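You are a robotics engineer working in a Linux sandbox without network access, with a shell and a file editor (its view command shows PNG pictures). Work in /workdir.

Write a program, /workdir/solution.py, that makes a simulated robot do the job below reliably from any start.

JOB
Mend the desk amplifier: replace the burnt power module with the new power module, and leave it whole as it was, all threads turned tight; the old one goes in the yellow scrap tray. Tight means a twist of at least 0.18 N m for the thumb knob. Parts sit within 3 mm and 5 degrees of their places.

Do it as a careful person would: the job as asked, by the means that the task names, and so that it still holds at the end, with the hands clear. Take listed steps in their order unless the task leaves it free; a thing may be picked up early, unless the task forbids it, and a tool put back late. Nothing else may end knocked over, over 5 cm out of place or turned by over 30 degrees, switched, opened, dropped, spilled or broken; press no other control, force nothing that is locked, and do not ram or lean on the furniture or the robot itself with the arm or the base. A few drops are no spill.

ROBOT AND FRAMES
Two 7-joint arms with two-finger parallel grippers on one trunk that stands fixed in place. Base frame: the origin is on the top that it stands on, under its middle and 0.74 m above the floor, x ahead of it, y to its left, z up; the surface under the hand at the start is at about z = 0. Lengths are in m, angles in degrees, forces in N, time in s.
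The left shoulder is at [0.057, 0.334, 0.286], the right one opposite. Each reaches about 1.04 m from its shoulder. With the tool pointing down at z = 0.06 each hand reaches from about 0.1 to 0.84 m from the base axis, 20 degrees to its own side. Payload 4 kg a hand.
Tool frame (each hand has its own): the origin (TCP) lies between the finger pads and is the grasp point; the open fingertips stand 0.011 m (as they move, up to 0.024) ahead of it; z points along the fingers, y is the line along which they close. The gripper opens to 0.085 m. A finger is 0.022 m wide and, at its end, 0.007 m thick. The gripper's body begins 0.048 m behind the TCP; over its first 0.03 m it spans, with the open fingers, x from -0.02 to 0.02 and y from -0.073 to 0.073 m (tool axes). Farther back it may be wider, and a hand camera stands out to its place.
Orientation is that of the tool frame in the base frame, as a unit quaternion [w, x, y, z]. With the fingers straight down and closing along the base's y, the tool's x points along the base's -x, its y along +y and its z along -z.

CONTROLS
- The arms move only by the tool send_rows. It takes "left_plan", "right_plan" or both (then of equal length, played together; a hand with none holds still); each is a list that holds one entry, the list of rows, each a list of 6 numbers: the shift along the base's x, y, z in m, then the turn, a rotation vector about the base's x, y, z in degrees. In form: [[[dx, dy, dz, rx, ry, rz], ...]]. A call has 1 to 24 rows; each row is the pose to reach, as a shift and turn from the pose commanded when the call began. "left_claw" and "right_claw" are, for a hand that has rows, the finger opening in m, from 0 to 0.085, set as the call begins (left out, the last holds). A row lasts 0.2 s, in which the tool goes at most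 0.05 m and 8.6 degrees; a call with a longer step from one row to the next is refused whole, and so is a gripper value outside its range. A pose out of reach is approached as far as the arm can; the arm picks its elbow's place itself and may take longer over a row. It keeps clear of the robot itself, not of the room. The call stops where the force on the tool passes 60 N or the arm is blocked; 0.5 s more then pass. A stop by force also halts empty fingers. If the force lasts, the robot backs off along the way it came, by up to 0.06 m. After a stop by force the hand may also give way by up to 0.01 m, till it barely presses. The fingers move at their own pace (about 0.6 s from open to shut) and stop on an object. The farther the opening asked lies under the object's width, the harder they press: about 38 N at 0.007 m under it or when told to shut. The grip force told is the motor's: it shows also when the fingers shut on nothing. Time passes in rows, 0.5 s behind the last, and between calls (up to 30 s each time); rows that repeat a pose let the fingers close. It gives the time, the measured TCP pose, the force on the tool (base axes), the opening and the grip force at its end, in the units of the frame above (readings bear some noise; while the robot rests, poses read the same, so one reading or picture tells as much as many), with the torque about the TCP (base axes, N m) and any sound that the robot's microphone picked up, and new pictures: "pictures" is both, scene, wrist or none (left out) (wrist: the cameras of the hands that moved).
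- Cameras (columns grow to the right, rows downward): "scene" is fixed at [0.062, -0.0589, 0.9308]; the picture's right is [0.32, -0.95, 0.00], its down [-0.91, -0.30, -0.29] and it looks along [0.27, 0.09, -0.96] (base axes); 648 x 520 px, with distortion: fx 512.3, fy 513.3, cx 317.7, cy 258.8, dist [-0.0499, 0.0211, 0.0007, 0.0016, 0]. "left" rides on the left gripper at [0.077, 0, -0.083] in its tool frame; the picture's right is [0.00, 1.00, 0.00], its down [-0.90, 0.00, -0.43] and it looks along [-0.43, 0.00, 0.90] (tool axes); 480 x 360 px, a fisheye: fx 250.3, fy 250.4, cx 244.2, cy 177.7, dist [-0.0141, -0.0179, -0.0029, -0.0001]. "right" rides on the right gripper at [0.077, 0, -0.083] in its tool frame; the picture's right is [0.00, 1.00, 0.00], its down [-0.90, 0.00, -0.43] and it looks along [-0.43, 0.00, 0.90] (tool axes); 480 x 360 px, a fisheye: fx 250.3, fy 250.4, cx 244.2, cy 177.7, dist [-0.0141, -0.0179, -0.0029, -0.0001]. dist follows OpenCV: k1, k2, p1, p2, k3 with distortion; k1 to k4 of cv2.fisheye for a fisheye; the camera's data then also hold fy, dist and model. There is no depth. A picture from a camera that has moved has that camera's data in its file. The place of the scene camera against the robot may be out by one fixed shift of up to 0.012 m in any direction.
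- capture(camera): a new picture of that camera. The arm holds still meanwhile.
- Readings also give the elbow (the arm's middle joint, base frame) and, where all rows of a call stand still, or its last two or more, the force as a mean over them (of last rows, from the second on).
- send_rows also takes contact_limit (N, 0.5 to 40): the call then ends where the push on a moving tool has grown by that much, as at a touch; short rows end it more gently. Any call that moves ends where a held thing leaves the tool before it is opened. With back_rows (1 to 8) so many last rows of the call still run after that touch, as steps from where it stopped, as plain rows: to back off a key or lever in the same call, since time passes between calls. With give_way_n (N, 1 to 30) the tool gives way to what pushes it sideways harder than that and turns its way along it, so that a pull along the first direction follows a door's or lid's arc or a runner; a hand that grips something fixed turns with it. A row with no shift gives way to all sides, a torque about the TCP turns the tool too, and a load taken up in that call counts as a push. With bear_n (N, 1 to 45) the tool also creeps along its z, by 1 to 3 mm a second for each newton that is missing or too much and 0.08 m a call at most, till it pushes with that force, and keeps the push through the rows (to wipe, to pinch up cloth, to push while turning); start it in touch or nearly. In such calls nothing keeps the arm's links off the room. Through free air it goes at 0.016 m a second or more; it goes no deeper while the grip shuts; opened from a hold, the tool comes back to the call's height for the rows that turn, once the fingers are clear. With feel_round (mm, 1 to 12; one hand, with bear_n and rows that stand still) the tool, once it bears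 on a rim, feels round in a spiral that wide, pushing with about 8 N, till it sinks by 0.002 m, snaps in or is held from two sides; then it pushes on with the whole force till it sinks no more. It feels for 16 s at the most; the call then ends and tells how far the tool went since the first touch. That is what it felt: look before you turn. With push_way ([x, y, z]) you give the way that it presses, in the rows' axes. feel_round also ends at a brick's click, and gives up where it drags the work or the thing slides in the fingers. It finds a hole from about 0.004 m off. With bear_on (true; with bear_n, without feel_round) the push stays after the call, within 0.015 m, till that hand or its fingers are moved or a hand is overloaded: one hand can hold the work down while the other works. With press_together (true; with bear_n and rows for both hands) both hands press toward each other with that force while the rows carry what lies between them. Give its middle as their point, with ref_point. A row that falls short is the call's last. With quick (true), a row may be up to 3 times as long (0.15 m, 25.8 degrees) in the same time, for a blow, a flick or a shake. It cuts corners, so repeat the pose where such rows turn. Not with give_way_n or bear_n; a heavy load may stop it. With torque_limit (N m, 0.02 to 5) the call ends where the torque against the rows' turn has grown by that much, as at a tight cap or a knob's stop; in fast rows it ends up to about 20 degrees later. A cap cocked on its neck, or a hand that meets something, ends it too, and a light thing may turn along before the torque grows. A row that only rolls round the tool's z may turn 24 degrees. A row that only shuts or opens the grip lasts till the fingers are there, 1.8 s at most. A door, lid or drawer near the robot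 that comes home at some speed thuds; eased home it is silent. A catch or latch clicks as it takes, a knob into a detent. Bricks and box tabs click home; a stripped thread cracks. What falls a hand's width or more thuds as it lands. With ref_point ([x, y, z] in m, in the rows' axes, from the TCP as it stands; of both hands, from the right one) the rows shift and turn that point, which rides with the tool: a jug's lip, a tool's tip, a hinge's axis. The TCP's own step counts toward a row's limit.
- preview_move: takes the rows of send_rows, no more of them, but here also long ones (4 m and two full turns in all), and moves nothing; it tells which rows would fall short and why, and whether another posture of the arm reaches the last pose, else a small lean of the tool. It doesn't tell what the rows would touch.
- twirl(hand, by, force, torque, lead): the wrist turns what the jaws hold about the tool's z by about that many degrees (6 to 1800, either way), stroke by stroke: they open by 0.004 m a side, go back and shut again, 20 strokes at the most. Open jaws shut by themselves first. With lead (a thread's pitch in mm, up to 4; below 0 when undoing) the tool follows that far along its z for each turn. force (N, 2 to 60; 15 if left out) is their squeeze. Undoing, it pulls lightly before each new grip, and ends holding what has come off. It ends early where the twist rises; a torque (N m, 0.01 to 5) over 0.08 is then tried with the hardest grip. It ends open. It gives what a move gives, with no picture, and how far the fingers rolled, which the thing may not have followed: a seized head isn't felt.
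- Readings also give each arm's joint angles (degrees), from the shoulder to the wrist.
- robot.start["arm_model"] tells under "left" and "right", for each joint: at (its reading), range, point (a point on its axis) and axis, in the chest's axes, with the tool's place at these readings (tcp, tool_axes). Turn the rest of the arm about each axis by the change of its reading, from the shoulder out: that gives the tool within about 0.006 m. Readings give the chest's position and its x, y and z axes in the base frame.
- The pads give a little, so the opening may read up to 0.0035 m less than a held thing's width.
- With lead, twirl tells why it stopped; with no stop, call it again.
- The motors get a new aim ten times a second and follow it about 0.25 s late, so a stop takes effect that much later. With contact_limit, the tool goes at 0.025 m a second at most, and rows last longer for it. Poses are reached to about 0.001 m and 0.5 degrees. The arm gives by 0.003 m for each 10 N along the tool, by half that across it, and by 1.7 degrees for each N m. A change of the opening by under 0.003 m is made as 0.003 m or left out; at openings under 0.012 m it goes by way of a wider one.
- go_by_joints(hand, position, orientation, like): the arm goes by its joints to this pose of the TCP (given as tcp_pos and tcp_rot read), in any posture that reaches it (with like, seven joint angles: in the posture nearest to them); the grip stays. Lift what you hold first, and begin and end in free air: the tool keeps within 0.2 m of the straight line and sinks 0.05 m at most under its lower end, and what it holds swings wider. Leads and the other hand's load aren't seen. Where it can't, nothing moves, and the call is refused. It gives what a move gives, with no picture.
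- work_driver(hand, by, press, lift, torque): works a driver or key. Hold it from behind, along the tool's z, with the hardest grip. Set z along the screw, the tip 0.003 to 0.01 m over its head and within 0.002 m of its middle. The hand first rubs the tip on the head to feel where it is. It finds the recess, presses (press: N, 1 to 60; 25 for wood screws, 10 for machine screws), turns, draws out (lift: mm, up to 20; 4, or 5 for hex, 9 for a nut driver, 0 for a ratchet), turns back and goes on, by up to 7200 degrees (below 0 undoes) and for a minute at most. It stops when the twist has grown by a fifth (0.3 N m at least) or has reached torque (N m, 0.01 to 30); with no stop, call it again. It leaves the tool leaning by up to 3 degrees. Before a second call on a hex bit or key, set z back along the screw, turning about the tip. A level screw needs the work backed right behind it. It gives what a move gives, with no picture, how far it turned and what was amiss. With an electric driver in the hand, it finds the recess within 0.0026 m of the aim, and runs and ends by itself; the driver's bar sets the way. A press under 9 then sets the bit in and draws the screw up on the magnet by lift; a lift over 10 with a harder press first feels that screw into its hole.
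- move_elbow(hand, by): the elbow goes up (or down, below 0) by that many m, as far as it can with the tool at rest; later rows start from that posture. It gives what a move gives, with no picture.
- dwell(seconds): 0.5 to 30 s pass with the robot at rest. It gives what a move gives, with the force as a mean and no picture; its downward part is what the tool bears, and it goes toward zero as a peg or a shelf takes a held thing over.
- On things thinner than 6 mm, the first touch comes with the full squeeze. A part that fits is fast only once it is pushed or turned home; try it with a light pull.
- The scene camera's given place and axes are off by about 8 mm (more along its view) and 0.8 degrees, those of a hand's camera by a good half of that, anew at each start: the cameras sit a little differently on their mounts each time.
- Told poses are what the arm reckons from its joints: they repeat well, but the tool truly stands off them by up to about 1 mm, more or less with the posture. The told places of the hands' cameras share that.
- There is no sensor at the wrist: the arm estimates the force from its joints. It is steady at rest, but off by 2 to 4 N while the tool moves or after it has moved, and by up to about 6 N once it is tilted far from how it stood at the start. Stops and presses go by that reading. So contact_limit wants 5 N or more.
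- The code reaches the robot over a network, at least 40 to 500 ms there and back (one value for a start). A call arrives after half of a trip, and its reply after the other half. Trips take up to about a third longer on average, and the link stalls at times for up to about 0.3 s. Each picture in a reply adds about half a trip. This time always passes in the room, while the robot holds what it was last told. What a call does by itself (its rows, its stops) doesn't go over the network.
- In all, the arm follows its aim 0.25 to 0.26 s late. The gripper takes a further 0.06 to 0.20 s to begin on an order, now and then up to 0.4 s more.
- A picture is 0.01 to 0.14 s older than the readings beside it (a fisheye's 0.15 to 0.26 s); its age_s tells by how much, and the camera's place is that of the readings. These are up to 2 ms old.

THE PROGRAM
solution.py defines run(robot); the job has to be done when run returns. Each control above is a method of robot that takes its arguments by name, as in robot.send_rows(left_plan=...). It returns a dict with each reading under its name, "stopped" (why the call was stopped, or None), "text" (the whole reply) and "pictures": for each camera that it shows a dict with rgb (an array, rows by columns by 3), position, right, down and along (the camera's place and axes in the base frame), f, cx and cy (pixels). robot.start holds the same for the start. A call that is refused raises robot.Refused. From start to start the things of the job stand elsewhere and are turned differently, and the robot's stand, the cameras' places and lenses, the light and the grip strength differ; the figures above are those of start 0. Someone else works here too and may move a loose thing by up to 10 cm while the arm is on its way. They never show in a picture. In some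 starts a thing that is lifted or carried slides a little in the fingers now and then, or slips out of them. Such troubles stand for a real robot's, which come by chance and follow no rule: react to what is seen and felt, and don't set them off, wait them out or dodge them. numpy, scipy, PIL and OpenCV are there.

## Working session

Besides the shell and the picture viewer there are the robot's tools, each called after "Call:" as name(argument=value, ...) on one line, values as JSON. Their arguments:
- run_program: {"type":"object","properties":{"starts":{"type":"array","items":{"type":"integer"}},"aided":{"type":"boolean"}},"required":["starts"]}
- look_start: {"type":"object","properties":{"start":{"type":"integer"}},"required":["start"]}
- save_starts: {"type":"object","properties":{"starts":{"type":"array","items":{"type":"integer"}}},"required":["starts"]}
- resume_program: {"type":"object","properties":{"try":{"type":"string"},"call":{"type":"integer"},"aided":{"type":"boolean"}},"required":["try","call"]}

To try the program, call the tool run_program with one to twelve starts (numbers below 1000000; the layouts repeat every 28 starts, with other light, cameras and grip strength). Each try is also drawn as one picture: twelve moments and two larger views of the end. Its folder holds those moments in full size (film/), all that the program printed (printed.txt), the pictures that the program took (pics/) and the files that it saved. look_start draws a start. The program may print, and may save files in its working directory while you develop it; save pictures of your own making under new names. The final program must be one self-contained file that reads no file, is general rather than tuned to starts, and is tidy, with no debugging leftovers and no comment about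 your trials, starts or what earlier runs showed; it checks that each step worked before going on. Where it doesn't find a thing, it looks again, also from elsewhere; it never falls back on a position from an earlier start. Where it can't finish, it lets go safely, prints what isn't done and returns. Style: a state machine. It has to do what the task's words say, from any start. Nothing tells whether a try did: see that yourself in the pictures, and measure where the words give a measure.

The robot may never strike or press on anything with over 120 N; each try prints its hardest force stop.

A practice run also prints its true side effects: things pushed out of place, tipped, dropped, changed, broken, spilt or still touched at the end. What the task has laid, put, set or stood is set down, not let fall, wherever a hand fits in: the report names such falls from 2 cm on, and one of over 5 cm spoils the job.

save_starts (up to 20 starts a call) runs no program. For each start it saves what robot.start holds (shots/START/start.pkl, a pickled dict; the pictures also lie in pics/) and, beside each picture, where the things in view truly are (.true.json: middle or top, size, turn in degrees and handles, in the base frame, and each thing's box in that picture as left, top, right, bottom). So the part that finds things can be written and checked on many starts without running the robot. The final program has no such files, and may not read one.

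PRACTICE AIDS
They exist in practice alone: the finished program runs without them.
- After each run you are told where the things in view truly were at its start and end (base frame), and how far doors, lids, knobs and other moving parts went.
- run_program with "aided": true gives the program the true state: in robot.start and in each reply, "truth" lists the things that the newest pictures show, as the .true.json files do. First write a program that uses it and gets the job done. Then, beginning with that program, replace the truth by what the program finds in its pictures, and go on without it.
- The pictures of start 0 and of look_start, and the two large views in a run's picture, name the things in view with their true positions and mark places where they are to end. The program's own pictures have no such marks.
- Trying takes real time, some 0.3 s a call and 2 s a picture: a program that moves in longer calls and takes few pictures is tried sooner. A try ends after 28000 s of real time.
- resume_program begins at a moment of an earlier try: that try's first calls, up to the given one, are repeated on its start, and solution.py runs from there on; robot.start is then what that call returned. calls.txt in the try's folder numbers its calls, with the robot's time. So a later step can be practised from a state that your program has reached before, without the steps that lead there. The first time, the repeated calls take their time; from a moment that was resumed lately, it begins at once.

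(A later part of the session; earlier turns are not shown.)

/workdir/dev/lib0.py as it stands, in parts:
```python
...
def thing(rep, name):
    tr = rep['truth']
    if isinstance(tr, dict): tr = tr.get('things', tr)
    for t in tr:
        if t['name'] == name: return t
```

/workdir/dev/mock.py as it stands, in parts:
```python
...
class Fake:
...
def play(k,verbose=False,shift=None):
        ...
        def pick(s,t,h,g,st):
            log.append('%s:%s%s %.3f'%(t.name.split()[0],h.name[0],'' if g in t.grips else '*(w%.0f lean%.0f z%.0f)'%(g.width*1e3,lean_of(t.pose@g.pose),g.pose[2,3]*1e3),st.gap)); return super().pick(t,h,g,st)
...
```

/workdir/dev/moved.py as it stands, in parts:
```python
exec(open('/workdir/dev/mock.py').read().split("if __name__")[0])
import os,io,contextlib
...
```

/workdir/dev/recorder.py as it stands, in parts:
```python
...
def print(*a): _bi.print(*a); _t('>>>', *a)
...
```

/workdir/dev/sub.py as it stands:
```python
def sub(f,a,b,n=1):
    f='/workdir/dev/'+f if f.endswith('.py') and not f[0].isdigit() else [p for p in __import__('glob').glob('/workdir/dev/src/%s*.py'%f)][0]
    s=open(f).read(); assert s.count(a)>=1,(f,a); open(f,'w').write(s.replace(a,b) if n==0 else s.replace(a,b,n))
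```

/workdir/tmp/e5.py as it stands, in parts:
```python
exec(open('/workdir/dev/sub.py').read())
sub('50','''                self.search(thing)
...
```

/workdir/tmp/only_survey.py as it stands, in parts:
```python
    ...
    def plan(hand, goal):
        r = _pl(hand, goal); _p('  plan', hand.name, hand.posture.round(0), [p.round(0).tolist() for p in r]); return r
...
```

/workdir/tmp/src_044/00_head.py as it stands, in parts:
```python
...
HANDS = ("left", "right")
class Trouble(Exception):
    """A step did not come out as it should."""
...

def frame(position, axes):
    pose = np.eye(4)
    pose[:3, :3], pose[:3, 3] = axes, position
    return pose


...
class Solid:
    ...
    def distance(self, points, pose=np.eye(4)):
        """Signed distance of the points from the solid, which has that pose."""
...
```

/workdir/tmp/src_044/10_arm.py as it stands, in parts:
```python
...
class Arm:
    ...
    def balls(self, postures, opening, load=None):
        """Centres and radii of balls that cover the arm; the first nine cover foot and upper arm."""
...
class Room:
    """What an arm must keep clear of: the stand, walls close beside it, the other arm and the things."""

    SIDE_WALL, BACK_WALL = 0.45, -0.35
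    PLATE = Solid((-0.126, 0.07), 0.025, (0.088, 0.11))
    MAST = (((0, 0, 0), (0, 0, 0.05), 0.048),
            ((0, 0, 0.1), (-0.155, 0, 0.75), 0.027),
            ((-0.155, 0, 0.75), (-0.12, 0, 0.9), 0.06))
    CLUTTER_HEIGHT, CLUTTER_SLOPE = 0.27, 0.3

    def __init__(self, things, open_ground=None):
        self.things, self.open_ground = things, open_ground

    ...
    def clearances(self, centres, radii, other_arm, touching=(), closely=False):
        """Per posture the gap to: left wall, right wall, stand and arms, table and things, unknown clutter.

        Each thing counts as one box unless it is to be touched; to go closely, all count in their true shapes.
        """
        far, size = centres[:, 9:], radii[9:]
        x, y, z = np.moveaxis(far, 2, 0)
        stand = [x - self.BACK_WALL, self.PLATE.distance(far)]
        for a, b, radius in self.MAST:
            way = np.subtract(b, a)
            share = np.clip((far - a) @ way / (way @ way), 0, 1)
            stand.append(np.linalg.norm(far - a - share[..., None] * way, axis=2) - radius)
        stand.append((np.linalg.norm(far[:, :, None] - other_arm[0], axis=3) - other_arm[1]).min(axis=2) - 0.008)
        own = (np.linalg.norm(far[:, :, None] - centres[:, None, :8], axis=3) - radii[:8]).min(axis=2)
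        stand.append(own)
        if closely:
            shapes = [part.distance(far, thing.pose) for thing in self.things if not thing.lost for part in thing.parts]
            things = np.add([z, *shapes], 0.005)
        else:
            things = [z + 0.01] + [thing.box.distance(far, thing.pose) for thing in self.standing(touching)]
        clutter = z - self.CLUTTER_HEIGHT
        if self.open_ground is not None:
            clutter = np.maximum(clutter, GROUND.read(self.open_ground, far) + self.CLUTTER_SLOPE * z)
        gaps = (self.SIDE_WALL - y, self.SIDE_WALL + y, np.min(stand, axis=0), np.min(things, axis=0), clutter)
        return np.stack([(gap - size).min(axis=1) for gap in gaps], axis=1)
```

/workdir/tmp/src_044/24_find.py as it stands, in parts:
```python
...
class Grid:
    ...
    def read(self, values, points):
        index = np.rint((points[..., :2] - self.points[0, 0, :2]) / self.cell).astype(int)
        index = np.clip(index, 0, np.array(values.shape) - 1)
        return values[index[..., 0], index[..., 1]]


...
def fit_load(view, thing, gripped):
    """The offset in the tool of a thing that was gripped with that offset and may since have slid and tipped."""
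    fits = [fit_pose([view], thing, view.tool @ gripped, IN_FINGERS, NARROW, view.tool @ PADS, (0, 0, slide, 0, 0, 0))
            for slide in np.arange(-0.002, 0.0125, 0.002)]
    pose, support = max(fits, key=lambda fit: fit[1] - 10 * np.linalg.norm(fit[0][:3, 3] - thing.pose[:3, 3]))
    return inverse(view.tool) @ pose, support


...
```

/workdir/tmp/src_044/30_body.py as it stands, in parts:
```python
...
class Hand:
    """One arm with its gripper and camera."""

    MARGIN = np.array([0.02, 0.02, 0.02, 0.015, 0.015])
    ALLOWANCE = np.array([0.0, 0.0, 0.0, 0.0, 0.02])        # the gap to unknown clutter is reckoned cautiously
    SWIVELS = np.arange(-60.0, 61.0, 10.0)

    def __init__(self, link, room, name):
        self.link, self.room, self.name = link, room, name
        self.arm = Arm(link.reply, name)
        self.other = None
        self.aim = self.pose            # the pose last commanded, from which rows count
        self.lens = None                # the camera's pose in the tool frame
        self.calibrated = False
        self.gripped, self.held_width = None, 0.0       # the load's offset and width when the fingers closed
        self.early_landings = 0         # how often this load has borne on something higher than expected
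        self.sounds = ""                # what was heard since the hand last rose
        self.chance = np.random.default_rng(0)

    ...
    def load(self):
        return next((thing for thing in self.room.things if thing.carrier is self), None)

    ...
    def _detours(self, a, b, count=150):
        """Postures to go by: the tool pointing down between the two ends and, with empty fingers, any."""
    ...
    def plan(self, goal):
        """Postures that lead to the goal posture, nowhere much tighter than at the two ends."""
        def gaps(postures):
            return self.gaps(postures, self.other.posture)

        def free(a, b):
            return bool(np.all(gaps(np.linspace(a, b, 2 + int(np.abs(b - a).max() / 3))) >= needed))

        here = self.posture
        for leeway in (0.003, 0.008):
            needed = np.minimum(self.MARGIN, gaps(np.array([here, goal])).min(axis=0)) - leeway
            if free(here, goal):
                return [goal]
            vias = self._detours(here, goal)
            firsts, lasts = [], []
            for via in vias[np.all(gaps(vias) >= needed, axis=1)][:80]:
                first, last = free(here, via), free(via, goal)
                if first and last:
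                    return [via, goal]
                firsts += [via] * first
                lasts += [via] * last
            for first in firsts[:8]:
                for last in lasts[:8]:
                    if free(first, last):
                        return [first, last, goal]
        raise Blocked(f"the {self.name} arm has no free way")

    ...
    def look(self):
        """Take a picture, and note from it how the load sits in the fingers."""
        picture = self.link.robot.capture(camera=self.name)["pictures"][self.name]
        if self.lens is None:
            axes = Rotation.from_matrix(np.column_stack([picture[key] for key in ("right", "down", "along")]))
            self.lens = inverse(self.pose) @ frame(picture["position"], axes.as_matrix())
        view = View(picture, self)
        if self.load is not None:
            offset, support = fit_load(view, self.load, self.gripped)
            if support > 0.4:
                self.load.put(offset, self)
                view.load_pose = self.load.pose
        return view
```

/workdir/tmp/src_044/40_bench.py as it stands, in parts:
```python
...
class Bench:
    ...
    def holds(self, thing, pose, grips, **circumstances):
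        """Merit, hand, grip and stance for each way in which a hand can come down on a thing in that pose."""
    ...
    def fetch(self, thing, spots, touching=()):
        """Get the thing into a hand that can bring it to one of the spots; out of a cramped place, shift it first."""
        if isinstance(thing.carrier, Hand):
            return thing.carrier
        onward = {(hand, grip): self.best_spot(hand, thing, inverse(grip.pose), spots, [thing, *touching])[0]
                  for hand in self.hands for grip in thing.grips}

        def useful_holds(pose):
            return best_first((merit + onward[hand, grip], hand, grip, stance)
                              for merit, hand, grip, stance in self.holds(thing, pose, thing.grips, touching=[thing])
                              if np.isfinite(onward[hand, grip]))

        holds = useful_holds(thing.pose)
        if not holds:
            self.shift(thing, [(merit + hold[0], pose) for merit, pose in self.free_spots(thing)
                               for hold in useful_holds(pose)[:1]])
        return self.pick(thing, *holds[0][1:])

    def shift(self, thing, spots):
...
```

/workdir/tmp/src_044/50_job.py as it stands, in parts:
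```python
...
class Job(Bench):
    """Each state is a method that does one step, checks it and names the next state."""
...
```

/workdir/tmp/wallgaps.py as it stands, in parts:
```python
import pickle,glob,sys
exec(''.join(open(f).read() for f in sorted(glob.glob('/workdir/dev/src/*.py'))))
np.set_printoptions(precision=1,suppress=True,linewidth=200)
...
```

```bash
cd /workdir; cat > tmp/starts.py <<'EOF'
import pickle,glob,sys,json
exec(''.join(open(f).read() for f in sorted(glob.glob('/workdir/dev/src/*.py'))))
np.set_printoptions(precision=3,suppress=True,linewidth=200)
S={}
for f in sorted(glob.glob('/workdir/runs/0*_start*/pics/000_right.json')):
    k=int(f.split('/')[3].split('start')[1])
    try: S[k]=[json.load(open(f.replace('right',h)))['position'] for h in HANDS]
    except Exception: pass
A=np.array(list(S.values())); print(len(S)); print(A.min(0),A.max(0))
for k in sorted(S,key=lambda k:(k%28,k)): print(k%28,k,np.array(S[k]).ravel())
EOF
python3 tmp/starts.py
```

```text
113
[[ 0.178 -0.007  0.341]
 [ 0.246 -0.477  0.339]] [[0.466 0.366 0.447]
 [0.479 0.011 0.449]]
0 0 [ 0.399  0.264  0.382  0.36  -0.142  0.359]
0 28 [ 0.35   0.168  0.428  0.344 -0.184  0.414]
0 84 [ 0.324  0.224  0.41   0.338 -0.2    0.402]
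0 112 [ 0.339  0.196  0.429  0.358 -0.15   0.341]
1 1 [ 0.365  0.126  0.389  0.469 -0.324  0.365]
1 29 [ 0.379  0.056  0.447  0.453 -0.361  0.397]
1 85 [ 0.292  0.077  0.444  0.451 -0.361  0.351]
1 113 [ 0.365  0.13   0.417  0.308 -0.252  0.387]
2 2 [ 0.374  0.088  0.341  0.323 -0.227  0.425]
2 30 [ 0.368  0.117  0.374  0.479 -0.289  0.351]
2 58 [ 0.289  0.093  0.426  0.303 -0.26   0.442]
2 86 [ 0.289  0.087  0.431  0.329 -0.217  0.427]
2 114 [ 0.368  0.113  0.347  0.457 -0.373  0.354]
3 3 [ 0.35   0.169  0.445  0.353 -0.163  0.419]
3 31 [ 0.326  0.221  0.368  0.36  -0.145  0.411]
3 59 [ 0.426  0.207  0.346  0.357 -0.152  0.429]
3 87 [ 0.423  0.216  0.374  0.347 -0.177  0.434]
3 115 [ 0.45   0.25   0.343  0.335 -0.204  0.4  ]
4 4 [ 0.381  0.029  0.447  0.358 -0.325  0.399]
4 32 [ 0.378  0.071  0.447  0.246 -0.327  0.413]
4 60 [ 0.382 -0.007  0.446  0.292 -0.273  0.413]
4 88 [ 0.382  0.019  0.447  0.325 -0.366  0.388]
4 116 [ 0.46   0.088  0.344  0.34  -0.348  0.393]
5 5 [ 0.326  0.222  0.423  0.356 -0.154  0.43 ]
5 33 [ 0.385  0.287  0.411  0.346 -0.179  0.416]
5 61 [ 0.426  0.206  0.343  0.36  -0.141  0.398]
5 89 [ 0.4    0.261  0.354  0.285 -0.099  0.447]
6 6 [ 0.313  0.245  0.422  0.361 -0.141  0.36 ]
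6 34 [ 0.311  0.245  0.389  0.355 -0.159  0.356]
6 62 [ 0.268  0.15   0.439  0.358 -0.153  0.402]
6 90 [ 0.311  0.247  0.381  0.356 -0.153  0.445]
7 7 [0.242 0.33  0.373 0.299 0.011 0.355]
7 35 [ 0.178  0.277  0.401  0.381 -0.049  0.36 ]
7 63 [ 0.267  0.308  0.346  0.299 -0.008  0.395]
7 91 [ 0.324  0.366  0.397  0.299 -0.016  0.42 ]
8 8 [ 0.347  0.178  0.371  0.362 -0.135  0.419]
8 36 [ 0.345  0.183  0.432  0.288 -0.091  0.425]
8 64 [ 0.346  0.177  0.387  0.361 -0.142  0.339]
8 92 [ 0.388  0.282  0.404  0.369 -0.115  0.361]
9 9 [ 0.331  0.215  0.398  0.368 -0.114  0.405]
9 37 [ 0.336  0.204  0.359  0.361 -0.139  0.403]
9 65 [ 0.425  0.285  0.369  0.366 -0.12   0.347]
9 93 [ 0.416  0.226  0.399  0.357 -0.153  0.395]
10 10 [ 0.326  0.222  0.443  0.341 -0.191  0.383]
10 38 [ 0.401  0.258  0.353  0.346 -0.179  0.382]
10 66 [ 0.383  0.291  0.358  0.362 -0.136  0.396]
10 94 [ 0.417  0.227  0.39   0.342 -0.19   0.352]
11 11 [ 0.385  0.286  0.412  0.372 -0.101  0.371]
11 39 [ 0.325  0.22   0.381  0.365 -0.129  0.359]
11 67 [ 0.391  0.273  0.41   0.292 -0.076  0.413]
11 95 [ 0.333  0.207  0.362  0.291 -0.075  0.428]
12 12 [ 0.369  0.112  0.343  0.337 -0.199  0.449]
12 40 [ 0.355  0.16   0.435  0.307 -0.251  0.399]
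12 68 [ 0.292  0.078  0.416  0.333 -0.207  0.352]
12 96 [ 0.283  0.107  0.436  0.319 -0.235  0.379]
13 13 [ 0.366  0.126  0.397  0.399 -0.261  0.358]
13 41 [ 0.44   0.171  0.343  0.302 -0.261  0.445]
13 69 [ 0.363  0.136  0.402  0.316 -0.238  0.443]
13 97 [ 0.372  0.103  0.373  0.331 -0.212  0.405]
14 14 [ 0.344  0.187  0.44   0.359 -0.145  0.363]
14 42 [ 0.35   0.169  0.407  0.328 -0.219  0.361]
14 70 [ 0.352  0.164  0.416  0.356 -0.156  0.39 ]
14 98 [ 0.344  0.187  0.342  0.342 -0.189  0.42 ]
15 15 [ 0.357  0.149  0.396  0.335 -0.205  0.366]
15 43 [ 0.36   0.141  0.374  0.33  -0.216  0.401]
15 71 [ 0.282  0.117  0.442  0.314 -0.24   0.435]
15 99 [ 0.369  0.114  0.413  0.34  -0.195  0.421]
16 16 [ 0.375  0.084  0.344  0.407 -0.324  0.405]
16 44 [ 0.366  0.128  0.393  0.313 -0.242  0.415]
16 72 [ 0.367  0.116  0.392  0.441 -0.333  0.382]
16 100 [ 0.369  0.115  0.349  0.336 -0.201  0.396]
17 17 [ 0.352  0.169  0.374  0.317 -0.237  0.442]
17 45 [ 0.37   0.105  0.408  0.337 -0.202  0.365]
17 73 [ 0.424  0.209  0.358  0.347 -0.178  0.384]
17 101 [ 0.43   0.197  0.369  0.342 -0.189  0.364]
18 18 [ 0.306  0.255  0.427  0.365 -0.127  0.353]
18 46 [ 0.346  0.181  0.432  0.352 -0.165  0.384]
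18 74 [ 0.384  0.288  0.438  0.364 -0.129  0.355]
18 102 [ 0.377  0.298  0.341  0.371 -0.108  0.404]
19 19 [ 0.369  0.093  0.351  0.276 -0.297  0.441]
19 47 [ 0.374  0.092  0.359  0.305 -0.256  0.403]
19 75 [ 0.378  0.06   0.447  0.331 -0.359  0.41 ]
19 103 [ 0.374  0.086  0.364  0.367 -0.313  0.38 ]
20 20 [ 0.356  0.157  0.435  0.294 -0.271  0.416]
20 48 [ 0.378  0.071  0.447  0.412 -0.238  0.359]
20 76 [ 0.376  0.081  0.444  0.298 -0.269  0.414]
20 104 [ 0.357  0.15   0.365  0.386 -0.286  0.357]
21 21 [ 0.372  0.093  0.359  0.342 -0.347  0.412]
21 49 [ 0.374  0.093  0.378  0.356 -0.328  0.397]
21 77 [ 0.382  0.042  0.447  0.419 -0.477  0.372]
21 105 [ 0.466  0.026  0.382  0.325 -0.365  0.418]
22 22 [ 0.441  0.353  0.362  0.376 -0.079  0.413]
22 50 [ 0.37   0.309  0.354  0.37  -0.11   0.349]
22 78 [ 0.337  0.353  0.403  0.296 -0.055  0.394]
22 106 [ 0.351  0.333  0.367  0.375 -0.085  0.378]
23 23 [ 0.352  0.164  0.377  0.323 -0.228  0.413]
23 51 [ 0.335  0.205  0.439  0.335 -0.205  0.423]
23 79 [ 0.334  0.206  0.377  0.336 -0.202  0.352]
23 107 [ 0.334  0.208  0.422  0.353 -0.16   0.346]
24 24 [ 0.362  0.135  0.422  0.325 -0.225  0.378]
24 80 [ 0.293  0.076  0.425  0.308 -0.251  0.438]
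24 108 [ 0.371  0.109  0.394  0.329 -0.218  0.403]
25 25 [ 0.287  0.096  0.44   0.399 -0.263  0.343]
25 53 [ 0.364  0.132  0.353  0.392 -0.348  0.375]
25 81 [ 0.459  0.09   0.342  0.294 -0.273  0.417]
25 109 [ 0.372  0.098  0.391  0.356 -0.329  0.353]
26 26 [ 0.354  0.159  0.413  0.33  -0.215  0.364]
26 54 [ 0.37   0.113  0.4    0.326 -0.222  0.434]
26 82 [ 0.288  0.086  0.442  0.334 -0.207  0.426]
26 110 [ 0.286  0.098  0.441  0.347 -0.178  0.343]
27 27 [ 0.354  0.164  0.366  0.35  -0.169  0.37 ]
27 83 [ 0.345  0.182  0.409  0.318 -0.235  0.415]
27 111 [ 0.356  0.154  0.352  0.353 -0.165  0.432]
```

View /workdir/runs/047_start114/pics/000_scene.png

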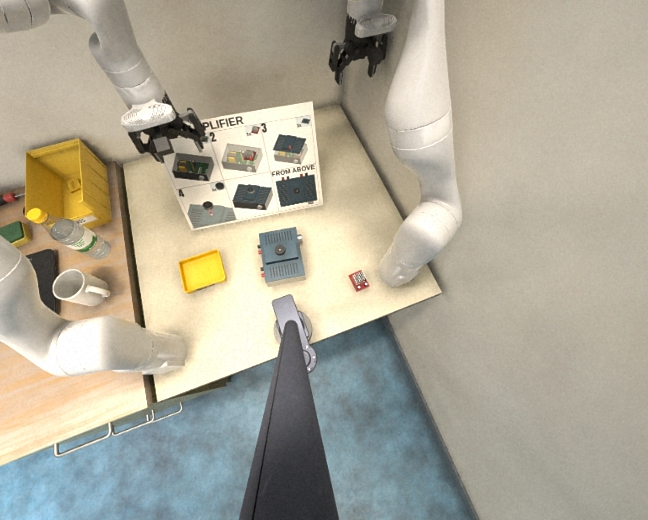

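```bash
cd /workdir; cat > tmp/topdown.py <<'EOF'
import json,cv2,numpy as np,sys
tiles=[]
for k in range(28):
    j=json.load(open(f'shots/{k}/pics/000_scene.json')) if __import__('os').path.exists(f'shots/{k}/pics/000_scene.json') else None
    if j is None:
        import glob; f=[g for g in glob.glob(f'shots/{k}/pics/*scene.json') if 'true' not in g][0]; j=json.load(open(f)); im=cv2.imread(f.replace('.json','.png'))
    else: im=cv2.imread(f'shots/{k}/pics/000_scene.png')
    xs=np.linspace(0.9,-0.1,200); ys=np.linspace(0.65,-0.65,260)
    P=np.stack([*np.meshgrid(xs,ys,indexing='ij'),np.zeros((200,260))],-1)-j['position']
    C=P@np.array([j['right'],j['down'],j['along']]).T
    K=np.array([[j['f'],0,j['cx']],[0,j['fy'],j['cy']],[0,0,1]])
    uv=cv2.projectPoints(C.reshape(-1,1,3),np.zeros(3),np.zeros(3),K,np.array(j['dist']))[0].reshape(200,260,2).astype(np.float32)
    t=cv2.remap(im,uv[...,0],uv[...,1],cv2.INTER_LINEAR)
    for x in (0.6,0.7): r=int((0.9-x)*200); t[r,::3]=(0,0,255)
    for y in (-0.45,0.45): c=int((0.65-y)*200); t[::3,c]=(255,0,0)
    cv2.putText(t,str(k),(3,16),0,0.6,(0,255,0),2); tiles.append(t)
cv2.imwrite('tmp/topdown.png',np.vstack([np.hstack(tiles[i:i+7]) for i in range(0,28,7)]))
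EOF
python3 tmp/topdown.py
```

```text
(no output)
```

View /workdir/tmp/topdown.png

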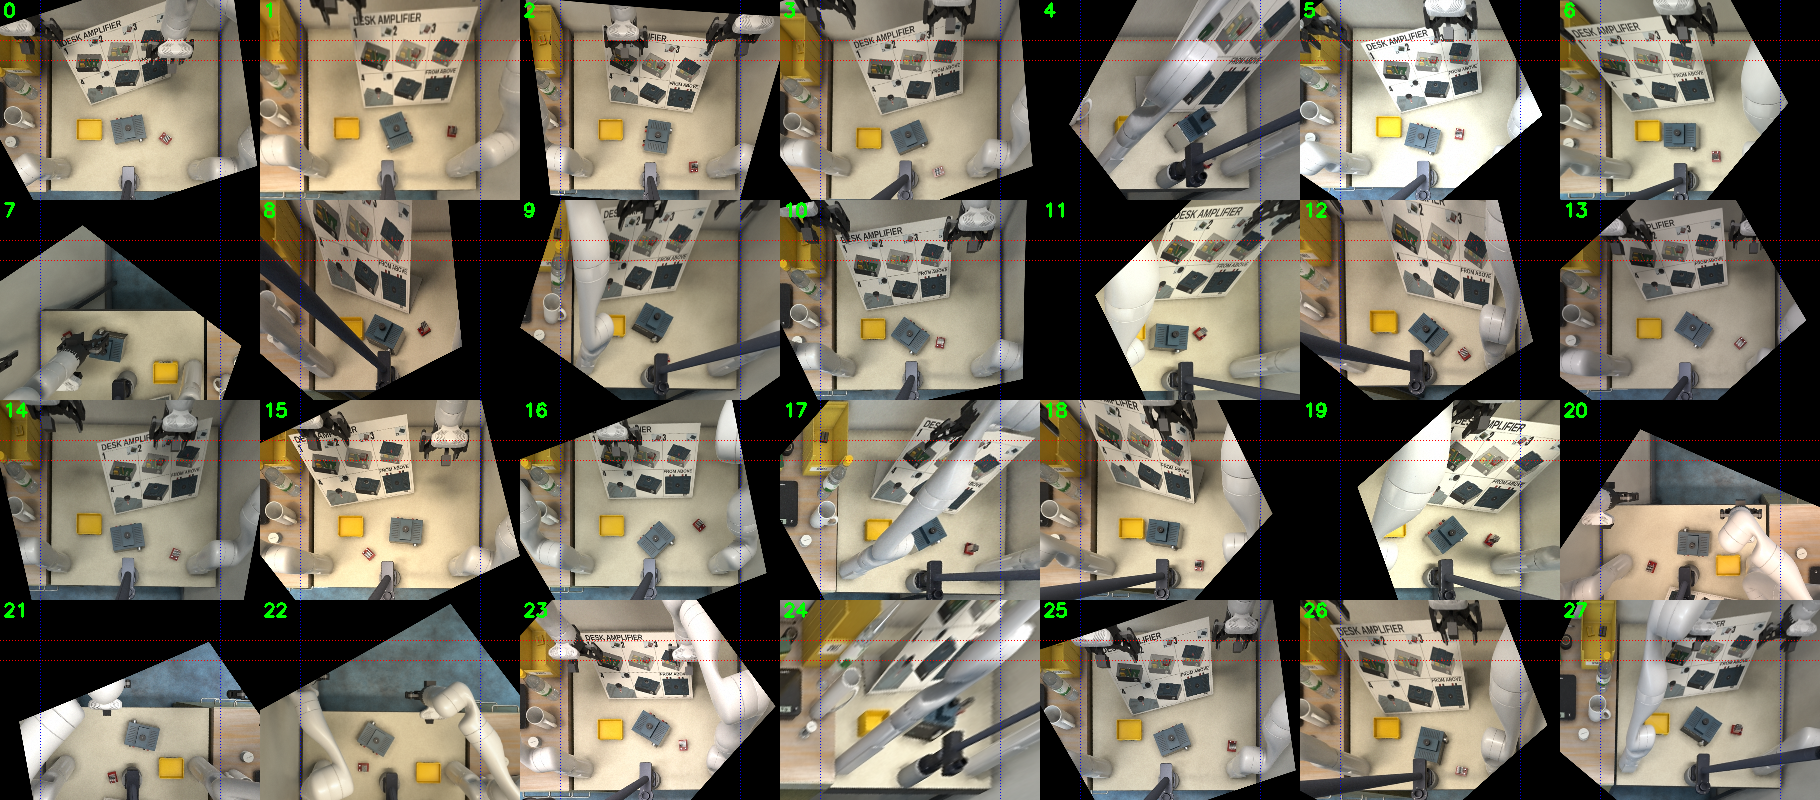

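```bash
cd /workdir; diff -r dev/src tmp/src_044 && echo same; cat > tmp/ed1.py <<'EOF'
exec(open('/workdir/dev/sub.py').read())
sub('10', '''    SIDE_WALL, BACK_WALL = 0.45, -0.35
''', '''    SIDE_WALL, BACK_WALL, FRONT_WALL = 0.45, -0.35, 0.68
''')
sub('10', '''        stand = [x - self.BACK_WALL, self.PLATE.distance(far)]
''', '''        stand = [x - self.BACK_WALL, self.FRONT_WALL - x, self.PLATE.distance(far)]
''')
sub('30', '''    SWIVELS = np.arange(-60.0, 61.0, 10.0)
''', '''    DRAW_OFF = np.array([0.001, 0.001, 0.0, 0.0, 0.0])      # by how much a tight gap is to grow with each degree
    SWIVELS = np.arange(-60.0, 61.0, 10.0)
''')
sub('30', '''        """Postures that lead to the goal posture, nowhere much tighter than at the two ends."""
        def gaps(postures):
            return self.gaps(postures, self.other.posture)

        def free(a, b):
            return bool(np.all(gaps(np.linspace(a, b, 2 + int(np.abs(b - a).max() / 3))) >= needed))

        here = self.posture
        for leeway in (0.003, 0.008):
            needed = np.minimum(self.MARGIN, gaps(np.array([here, goal])).min(axis=0)) - leeway
            if free(here, goal):
                return [goal]
            vias = self._detours(here, goal)
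            firsts, lasts = [], []
            for via in vias[np.all(gaps(vias) >= needed, axis=1)][:80]:
''', '''        """Postures that lead to the goal posture, nowhere much tighter than at the two ends.

        If it can, the way draws off from a side wall that one of the ends is close to.
        """
        def clear(postures):
            degrees = np.abs(postures[:, None, :6] - ends[:, :6]).max(axis=2, keepdims=True)
            needed = np.minimum(self.MARGIN, (end_gaps + growth * degrees).min(axis=1)) - leeway
            return np.all(self.gaps(postures, self.other.posture) >= needed, axis=1)

        def free(a, b):
            return bool(clear(np.linspace(a, b, 2 + int(np.abs(b - a).max() / 3))).all())

        here = self.posture
        ends = np.array([here, goal])
        end_gaps = self.gaps(ends, self.other.posture)
        for growth, leeway in ((self.DRAW_OFF, 0.003), (0.0, 0.003), (0.0, 0.008)):
            if free(here, goal):
                return [goal]
            vias = self._detours(here, goal)
            firsts, lasts = [], []
            for via in vias[clear(vias)][:80]:
''')
sub('30', '''        self.early_landings = 0         # how often''', '''        self.load_shown = 0.0           # the share of the load's edges that the last picture showed
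        self.early_landings = 0         # how often''')
sub('30', '''            offset, support = fit_load(view, self.load, self.gripped)
            if support > 0.4:
''', '''            offset, self.load_shown = fit_load(view, self.load, self.gripped)
            if self.load_shown > 0.4:
''')
sub('40', '''        return self.pick(thing, *holds[0][1:])
''', '''        hand = self.pick(thing, *holds[0][1:])
        if hand.load_shown < 0.35:
            raise Trouble(f"the {thing.name} is not seen between the fingertips")
        return hand
''')
EOF
python3 tmp/ed1.py; diff -r tmp/src_044 dev/src; awk 'length>120' dev/src/*.py; sed -n 60,100p dev/mock.py | cut -c1-240
```

```text
same
diff -r tmp/src_044/10_arm.py dev/src/10_arm.py
118c118
<     SIDE_WALL, BACK_WALL = 0.45, -0.35
---
>     SIDE_WALL, BACK_WALL, FRONT_WALL = 0.45, -0.35, 0.68
159c159
<         stand = [x - self.BACK_WALL, self.PLATE.distance(far)]
---
>         stand = [x - self.BACK_WALL, self.FRONT_WALL - x, self.PLATE.distance(far)]
diff -r tmp/src_044/30_body.py dev/src/30_body.py
36a37
>     DRAW_OFF = np.array([0.001, 0.001, 0.0, 0.0, 0.0])      # by how much a tight gap is to grow with each degree
46a48
>         self.load_shown = 0.0           # the share of the load's edges that the last picture showed
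139,141c141,148
<         """Postures that lead to the goal posture, nowhere much tighter than at the two ends."""
<         def gaps(postures):
<             return self.gaps(postures, self.other.posture)
---
>         """Postures that lead to the goal posture, nowhere much tighter than at the two ends.
> 
>         If it can, the way draws off from a side wall that one of the ends is close to.
>         """
>         def clear(postures):
>             degrees = np.abs(postures[:, None, :6] - ends[:, :6]).max(axis=2, keepdims=True)
>             needed = np.minimum(self.MARGIN, (end_gaps + growth * degrees).min(axis=1)) - leeway
>             return np.all(self.gaps(postures, self.other.posture) >= needed, axis=1)
144c151
<             return bool(np.all(gaps(np.linspace(a, b, 2 + int(np.abs(b - a).max() / 3))) >= needed))
---
>             return bool(clear(np.linspace(a, b, 2 + int(np.abs(b - a).max() / 3))).all())
147,148c154,156
<         for leeway in (0.003, 0.008):
<             needed = np.minimum(self.MARGIN, gaps(np.array([here, goal])).min(axis=0)) - leeway
---
>         ends = np.array([here, goal])
>         end_gaps = self.gaps(ends, self.other.posture)
>         for growth, leeway in ((self.DRAW_OFF, 0.003), (0.0, 0.003), (0.0, 0.008)):
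153c161
<             for via in vias[np.all(gaps(vias) >= needed, axis=1)][:80]:
---
>             for via in vias[clear(vias)][:80]:
290,291c298,299
<             offset, support = fit_load(view, self.load, self.gripped)
<             if support > 0.4:
---
>             offset, self.load_shown = fit_load(view, self.load, self.gripped)
>             if self.load_shown > 0.4:
diff -r tmp/src_044/40_bench.py dev/src/40_bench.py
272c272,275
<         return self.pick(thing, *holds[0][1:])
---
>         hand = self.pick(thing, *holds[0][1:])
>         if hand.load_shown < 0.35:
>             raise Trouble(f"the {thing.name} is not seen between the fingertips")
>         return hand
        def track(s,hand,thing): pass
        def confirm(s,*a): pass
        def search(s,t): t.lost=False; log.append('SEARCH'); s.survey_from((*t.pose[:2,3],0.2))
        def pick(s,t,h,g,st):
            log.append('%s:%s%s %.3f'%(t.name.split()[0],h.name[0],'' if g in t.grips else '*(w%.0f lean%.0f z%.0f)'%(g.width*1e3,lean_of(t.pose@g.pose),g.pose[2,3]*1e3),st.gap)); return super().pick(t,h,g,st)
        def set_down(s,h,p,c=None):
            log.append('>(%.2f %.2f)'%tuple(p[:2,3])); return super().set_down(h,p,c)
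        def straddle_knob(s,*a):
            h=super().straddle_knob(*a); log.append('tw:'+h.name[0]); return h
    Hand.look=lambda s: None
    flip=iter([1,0]*99); globals()['share_tinted']=lambda *a: next(flip)
    job=r.job=J(r); t=time.time(); job.run()
    print(k,'sim %.0f calls %d cpu %.1f'%(r.t,r.n,time.time()-t),r.mingap,' '.join(log))
if __name__=='__main__':
    for k in map(int,sys.argv[1:]): play(k)
```

```bash
cd /workdir; cat > tmp/p2.py <<'EOF'
import pickle,glob,time
exec(''.join(open(f).read() for f in sorted(glob.glob('/workdir/dev/src/*.py'))))
np.set_printoptions(precision=0,suppress=True,linewidth=220)
def show(job,h,goal,name,verbose=False):
    t=time.time(); P=h.plan(goal); t=time.time()-t
    qs=np.vstack([np.linspace(a,b,2+int(np.abs(b-a).max()/2)) for a,b in zip([h.posture,*P],P)])
    g=h.gaps(qs,h.other.posture)*1e3; c,r=h.arm.balls(qs,h.opening)
    if verbose or len(P)>1: print(name,h.name,'legs',len(P),'%.1fs'%t,'wall',g[:,:2].min(1)[:14],'least',g.min(0),'start',g[0],'max x %.2f'%(c[...,0]+r).max(), P[0] if len(P)>1 else '')
    return len(P)
seen=set(); n=0
for f in sorted(glob.glob('/workdir/runs/0*_start*/log.pkl'))[::-1]:
    k=int(f.split('/')[3].split('start')[1])
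    if k in seen: continue
    try: st=pickle.load(open(f,'rb'))[0]['rep']
    except Exception: continue
    if st.get('clock',1)>0 or 'arm_model' not in st: continue
    seen.add(k)
    class R: 
        start=st
        class Refused(Exception): pass
    job=Job(R)
    for h in job.hands:
        n+=1; show(job,h,h.parked_posture,k)
        job.link.reply=dict(job.link.reply); job.link.reply[h.name+'_joint angles']=list(h.parked_posture)
print(n,'parks')
L=pickle.load(open('/workdir/runs/041_start16/log.pkl','rb'))
R.start=L[0]['rep']; job=Job(R); job.link.reply=L[325]['rep']
show(job,job.hands[1],np.array(L[329]['kw']['like']),'stuck16',True)
EOF
python3 tmp/p2.py
```

```text
114 right legs 2 0.0s wall [ 0.  8. 16. 23. 31. 38. 46. 53. 60. 68. 68. 66. 65. 64.] least [612.   0.  63. 269. -11.] start [612.   0.  63. 269. -11.] max x 0.60 [  30.   21.   39.   86.  -13.   78. -152.]
85 right legs 2 0.0s wall [13. 19. 26. 32. 39. 45. 52. 58. 64. 71. 77. 77. 76. 74.] least [601.  13.  63. 268. -12.] start [601.  13.  63. 268. -12.] max x 0.59 [  32.   20.   40.   87.  -13.   77. -152.]
21 right legs 2 0.0s wall [-175. -174. -173. -172. -170. -167. -164. -161. -157. -153. -148. -144. -138. -133.] least [ 648. -175.   63.  327.   47.] start [ 720. -175.   63.  327.   47.] max x 0.49 [ 65. -15.  29.  83.  25. 101. 145.]
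20 right legs 2 0.1s wall [-136. -134. -132. -130. -127. -124. -121. -117. -113. -108. -104.  -98.  -93.  -88.] least [ 645. -136.   63.  331.   51.] start [ 645. -136.   63.  331.   51.] max x 0.46 [ 82. -14.  51.  64.  27. 103. 117.]
16 right legs 2 0.0s wall [49. 49. 49. 49. 49. 49. 49. 49. 49. 49. 49. 49. 50. 50.] least [600.  30.  63. 321.  41.] start [600.  49.  63. 321.  41.] max x 0.55 [  24.   14.   31.   83.   -7.   85. -159.]
49 right legs 2 0.0s wall [-162. -161. -160. -159. -156. -154. -151. -147. -143. -138. -133. -128. -122. -116.] least [ 692. -162.   63.  313.   33.] start [ 702. -162.   63.  313.   33.] max x 0.50 [ 84. -18.  56.  61.  32. 104. 125.]
19 right legs 2 0.1s wall [78. 77. 77. 76. 76. 76. 76. 76. 76. 76. 76. 76. 77. 77.] least [450.  22.  63. 346.  66.] start [450.  78.  63. 356.  76.] max x 0.52 [  32.    5.   23.   66.   -2.  109. -132.]
53 right legs 2 0.0s wall [25. 30. 36. 42. 47. 53. 58. 64. 69. 75. 81. 87. 87. 84.] least [583.  21.  63. 290.  10.] start [583.  25.  63. 290.  10.] max x 0.54 [  44.   15.   51.   91.  -12.   79. -151.]
29 right legs 2 0.0s wall [12. 20. 27. 34. 41. 48. 55. 62. 69. 76. 76. 73. 71. 68.] least [614.  12.  63. 313.  33.] start [614.  12.  63. 313.  33.] max x 0.60 [  31.   19.   40.   80.  -12.   85. -155.]
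136 parks
stuck16 right legs 2 0.0s wall [-3. -1.  1.  5.  9. 14. 21. 28. 35. 43. 51. 60. 69. 78.] least [514.  -3.  63. 187. -93.] start [715.  -3.  63. 564. 284.] max x 0.54 [ 41.  18.  46. 105. -15.  63. 109.]
```

```bash
cd /workdir; nproc; cat > tmp/mock2.py <<'EOF'
import sys
src=open('/workdir/dev/mock.py').read().replace("if __name__=='__main__':","if False:")
if sys.argv[1]=='old': src=src.replace('/workdir/dev/src/','/workdir/tmp/src_044/')
exec(src)
_pl=Hand.plan; stats=[]
def plan(h,goal):
    t=time.process_time(); P=_pl(h,goal); t=time.process_time()-t
    qs=np.vstack([np.linspace(a,b,2+int(np.abs(b-a).max()/2)) for a,b in zip([h.posture,*P],P)])
    g=h.gaps(qs,h.other.posture)[:,:2].min(1)
    stats.append((len(P),t,g.min(),min(g[0],g[-1]))); return P
Hand.plan=plan
import io,contextlib
for k in map(int,sys.argv[2:]):
    stats.clear(); out=io.StringIO()
    with contextlib.redirect_stdout(out): play(k)
    S=np.array(stats); o=out.getvalue()
    print(k,'mended' in o,'plans',len(S),'detours',int((S[:,0]>1).sum()),'two',int((S[:,0]>2).sum()),'tmax %.1f'%S[:,1].max(),'wall %.0f'%(1e3*S[2:,2].min()),o.strip().split('\n')[-1][:48],flush=True)
EOF
export OMP_NUM_THREADS=1 OPENBLAS_NUM_THREADS=1
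(python3 tmp/mock2.py old $(seq 0 13) > tmp/mo1.txt 2>&1 & python3 tmp/mock2.py new $(seq 0 13) > tmp/mn1.txt 2>&1 & python3 tmp/mock2.py old $(seq 14 27) > tmp/mo2.txt 2>&1 & python3 tmp/mock2.py new $(seq 14 27) > tmp/mn2.txt 2>&1 & wait); paste -d'|' <(cat tmp/mo1.txt tmp/mo2.txt | cut -c1-75) <(cat tmp/mn1.txt tmp/mn2.txt| cut -c1-75)
```

```text
2
Still running in the background as job /tmp/bash_jobs.1000/33f79cbcbc90 (pid 14399).
```

```bash
cd /workdir; paste -d'|' <(cat tmp/mo1.txt tmp/mo2.txt | cut -c1-75) <(cat tmp/mn1.txt tmp/mn2.txt| cut -c1-75)
```

```text
0 True plans 36 detours 3 two 0 tmax 0.0 wall 17 0 sim 729 calls 138 cpu 15|0 False plans 79 detours 9 two 0 tmax 0.1 wall 17 0 sim 1203 calls 419 cpu 
1 True plans 33 detours 5 two 0 tmax 0.1 wall 17 1 sim 718 calls 132 cpu 14|1 False plans 72 detours 5 two 0 tmax 0.1 wall 17 1 sim 1152 calls 395 cpu 
2 True plans 37 detours 8 two 0 tmax 0.1 wall 17 2 sim 762 calls 151 cpu 36|2 False plans 73 detours 6 two 0 tmax 0.1 wall 17 2 sim 1144 calls 397 cpu 
3 True plans 36 detours 7 two 0 tmax 0.1 wall 18 3 sim 733 calls 138 cpu 15|3 False plans 73 detours 6 two 0 tmax 0.1 wall 17 3 sim 1145 calls 397 cpu 
4 True plans 35 detours 6 two 0 tmax 0.1 wall 17 4 sim 741 calls 134 cpu 16|4 False plans 79 detours 17 two 0 tmax 0.1 wall 17 4 sim 1196 calls 417 cpu
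5 True plans 36 detours 6 two 0 tmax 0.1 wall 18 5 sim 742 calls 137 cpu 15|5 False plans 73 detours 6 two 0 tmax 0.1 wall 18 5 sim 1145 calls 395 cpu 
6 True plans 36 detours 7 two 0 tmax 0.1 wall 20 6 sim 734 calls 139 cpu 14|6 False plans 73 detours 6 two 0 tmax 0.1 wall 20 6 sim 1149 calls 396 cpu 
7 True plans 34 detours 5 two 0 tmax 0.1 wall 19 7 sim 748 calls 133 cpu 15|7 False plans 72 detours 5 two 0 tmax 0.1 wall 20 7 sim 1148 calls 393 cpu 
8 True plans 36 detours 6 two 0 tmax 0.1 wall 19 8 sim 744 calls 138 cpu 15|8 False plans 73 detours 6 two 0 tmax 0.1 wall 19 8 sim 1144 calls 397 cpu 
9 True plans 39 detours 8 two 0 tmax 0.1 wall 17 9 sim 781 calls 158 cpu 41|9 False plans 80 detours 2 two 0 tmax 0.1 wall 17 9 sim 1203 calls 418 cpu 
10 True plans 36 detours 6 two 0 tmax 0.1 wall 17 10 sim 747 calls 139 cpu |10 False plans 73 detours 6 two 0 tmax 0.1 wall 19 10 sim 1150 calls 396 cp
11 True plans 36 detours 7 two 0 tmax 0.1 wall 17 11 sim 745 calls 137 cpu |11 False plans 82 detours 5 two 0 tmax 0.1 wall 19 11 sim 1194 calls 423 cp
12 True plans 36 detours 8 two 0 tmax 0.2 wall 18 12 sim 752 calls 141 cpu |12 False plans 77 detours 12 two 0 tmax 0.1 wall 18 12 sim 1163 calls 413 c
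13 True plans 36 detours 5 two 0 tmax 0.0 wall 17 13 sim 746 calls 140 cpu |14 False plans 73 detours 10 two 0 tmax 0.1 wall 20 14 sim 1154 calls 401 c
14 True plans 37 detours 10 two 0 tmax 0.1 wall 20 14 sim 775 calls 152 cpu|15 False plans 78 detours 12 two 0 tmax 0.1 wall 17 15 sim 1174 calls 412 c
15 True plans 36 detours 5 two 0 tmax 0.1 wall 17 15 sim 730 calls 137 cpu |16 False plans 76 detours 7 two 0 tmax 0.1 wall 18 16 sim 1160 calls 410 cp
16 True plans 34 detours 5 two 0 tmax 0.1 wall 17 16 sim 738 calls 134 cpu |17 False plans 82 detours 21 two 0 tmax 0.1 wall 17 17 sim 1193 calls 427 c
17 True plans 36 detours 9 two 0 tmax 0.1 wall 17 17 sim 747 calls 140 cpu |18 False plans 75 detours 7 two 0 tmax 0.1 wall 17 18 sim 1155 calls 405 cp
18 True plans 36 detours 7 two 0 tmax 0.1 wall 17 18 sim 742 calls 140 cpu |Traceback (most recent call last):
19 True plans 33 detours 6 two 0 tmax 0.1 wall 21 19 sim 746 calls 132 cpu |  File "/workdir/tmp/mock2.py", line 15, in <module>
20 True plans 36 detours 7 two 0 tmax 0.1 wall 17 20 sim 752 calls 143 cpu |    with contextlib.redirect_stdout(out): play(k)
21 True plans 37 detours 11 two 0 tmax 0.1 wall 19 21 sim 757 calls 145 cpu|                                          ~~~~^^^
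22 True plans 34 detours 8 two 0 tmax 0.1 wall 17 22 sim 736 calls 135 cpu |  File "<string>", line 71, in play
23 True plans 36 detours 4 two 0 tmax 0.0 wall 17 23 sim 733 calls 139 cpu |  File "<string>", line 1828, in run
24 True plans 35 detours 5 two 0 tmax 0.1 wall 17 24 sim 736 calls 135 cpu |  File "<string>", line 1932, in old_out
25 True plans 38 detours 8 two 0 tmax 0.1 wall 17 25 sim 768 calls 154 cpu |  File "<string>", line 1671, in fetch
26 True plans 35 detours 7 two 0 tmax 0.1 wall 17 26 sim 734 calls 137 cpu |  File "<string>", line 64, in pick
27 True plans 36 detours 5 two 0 tmax 0.0 wall 17 27 sim 737 calls 140 cpu |  File "<string>", line 1699, in pick
|  File "<string>", line 1716, in come_down
|  File "<string>", line 1334, in lower
|  File "<string>", line 1313, in glide
|  File "<string>", line 1109, in call
|  File "<string>", line 32, in send_rows
|AssertionError: ('limit', array([[ 26.67 ,  47.796, -68.607, 145.001,  76.6
```

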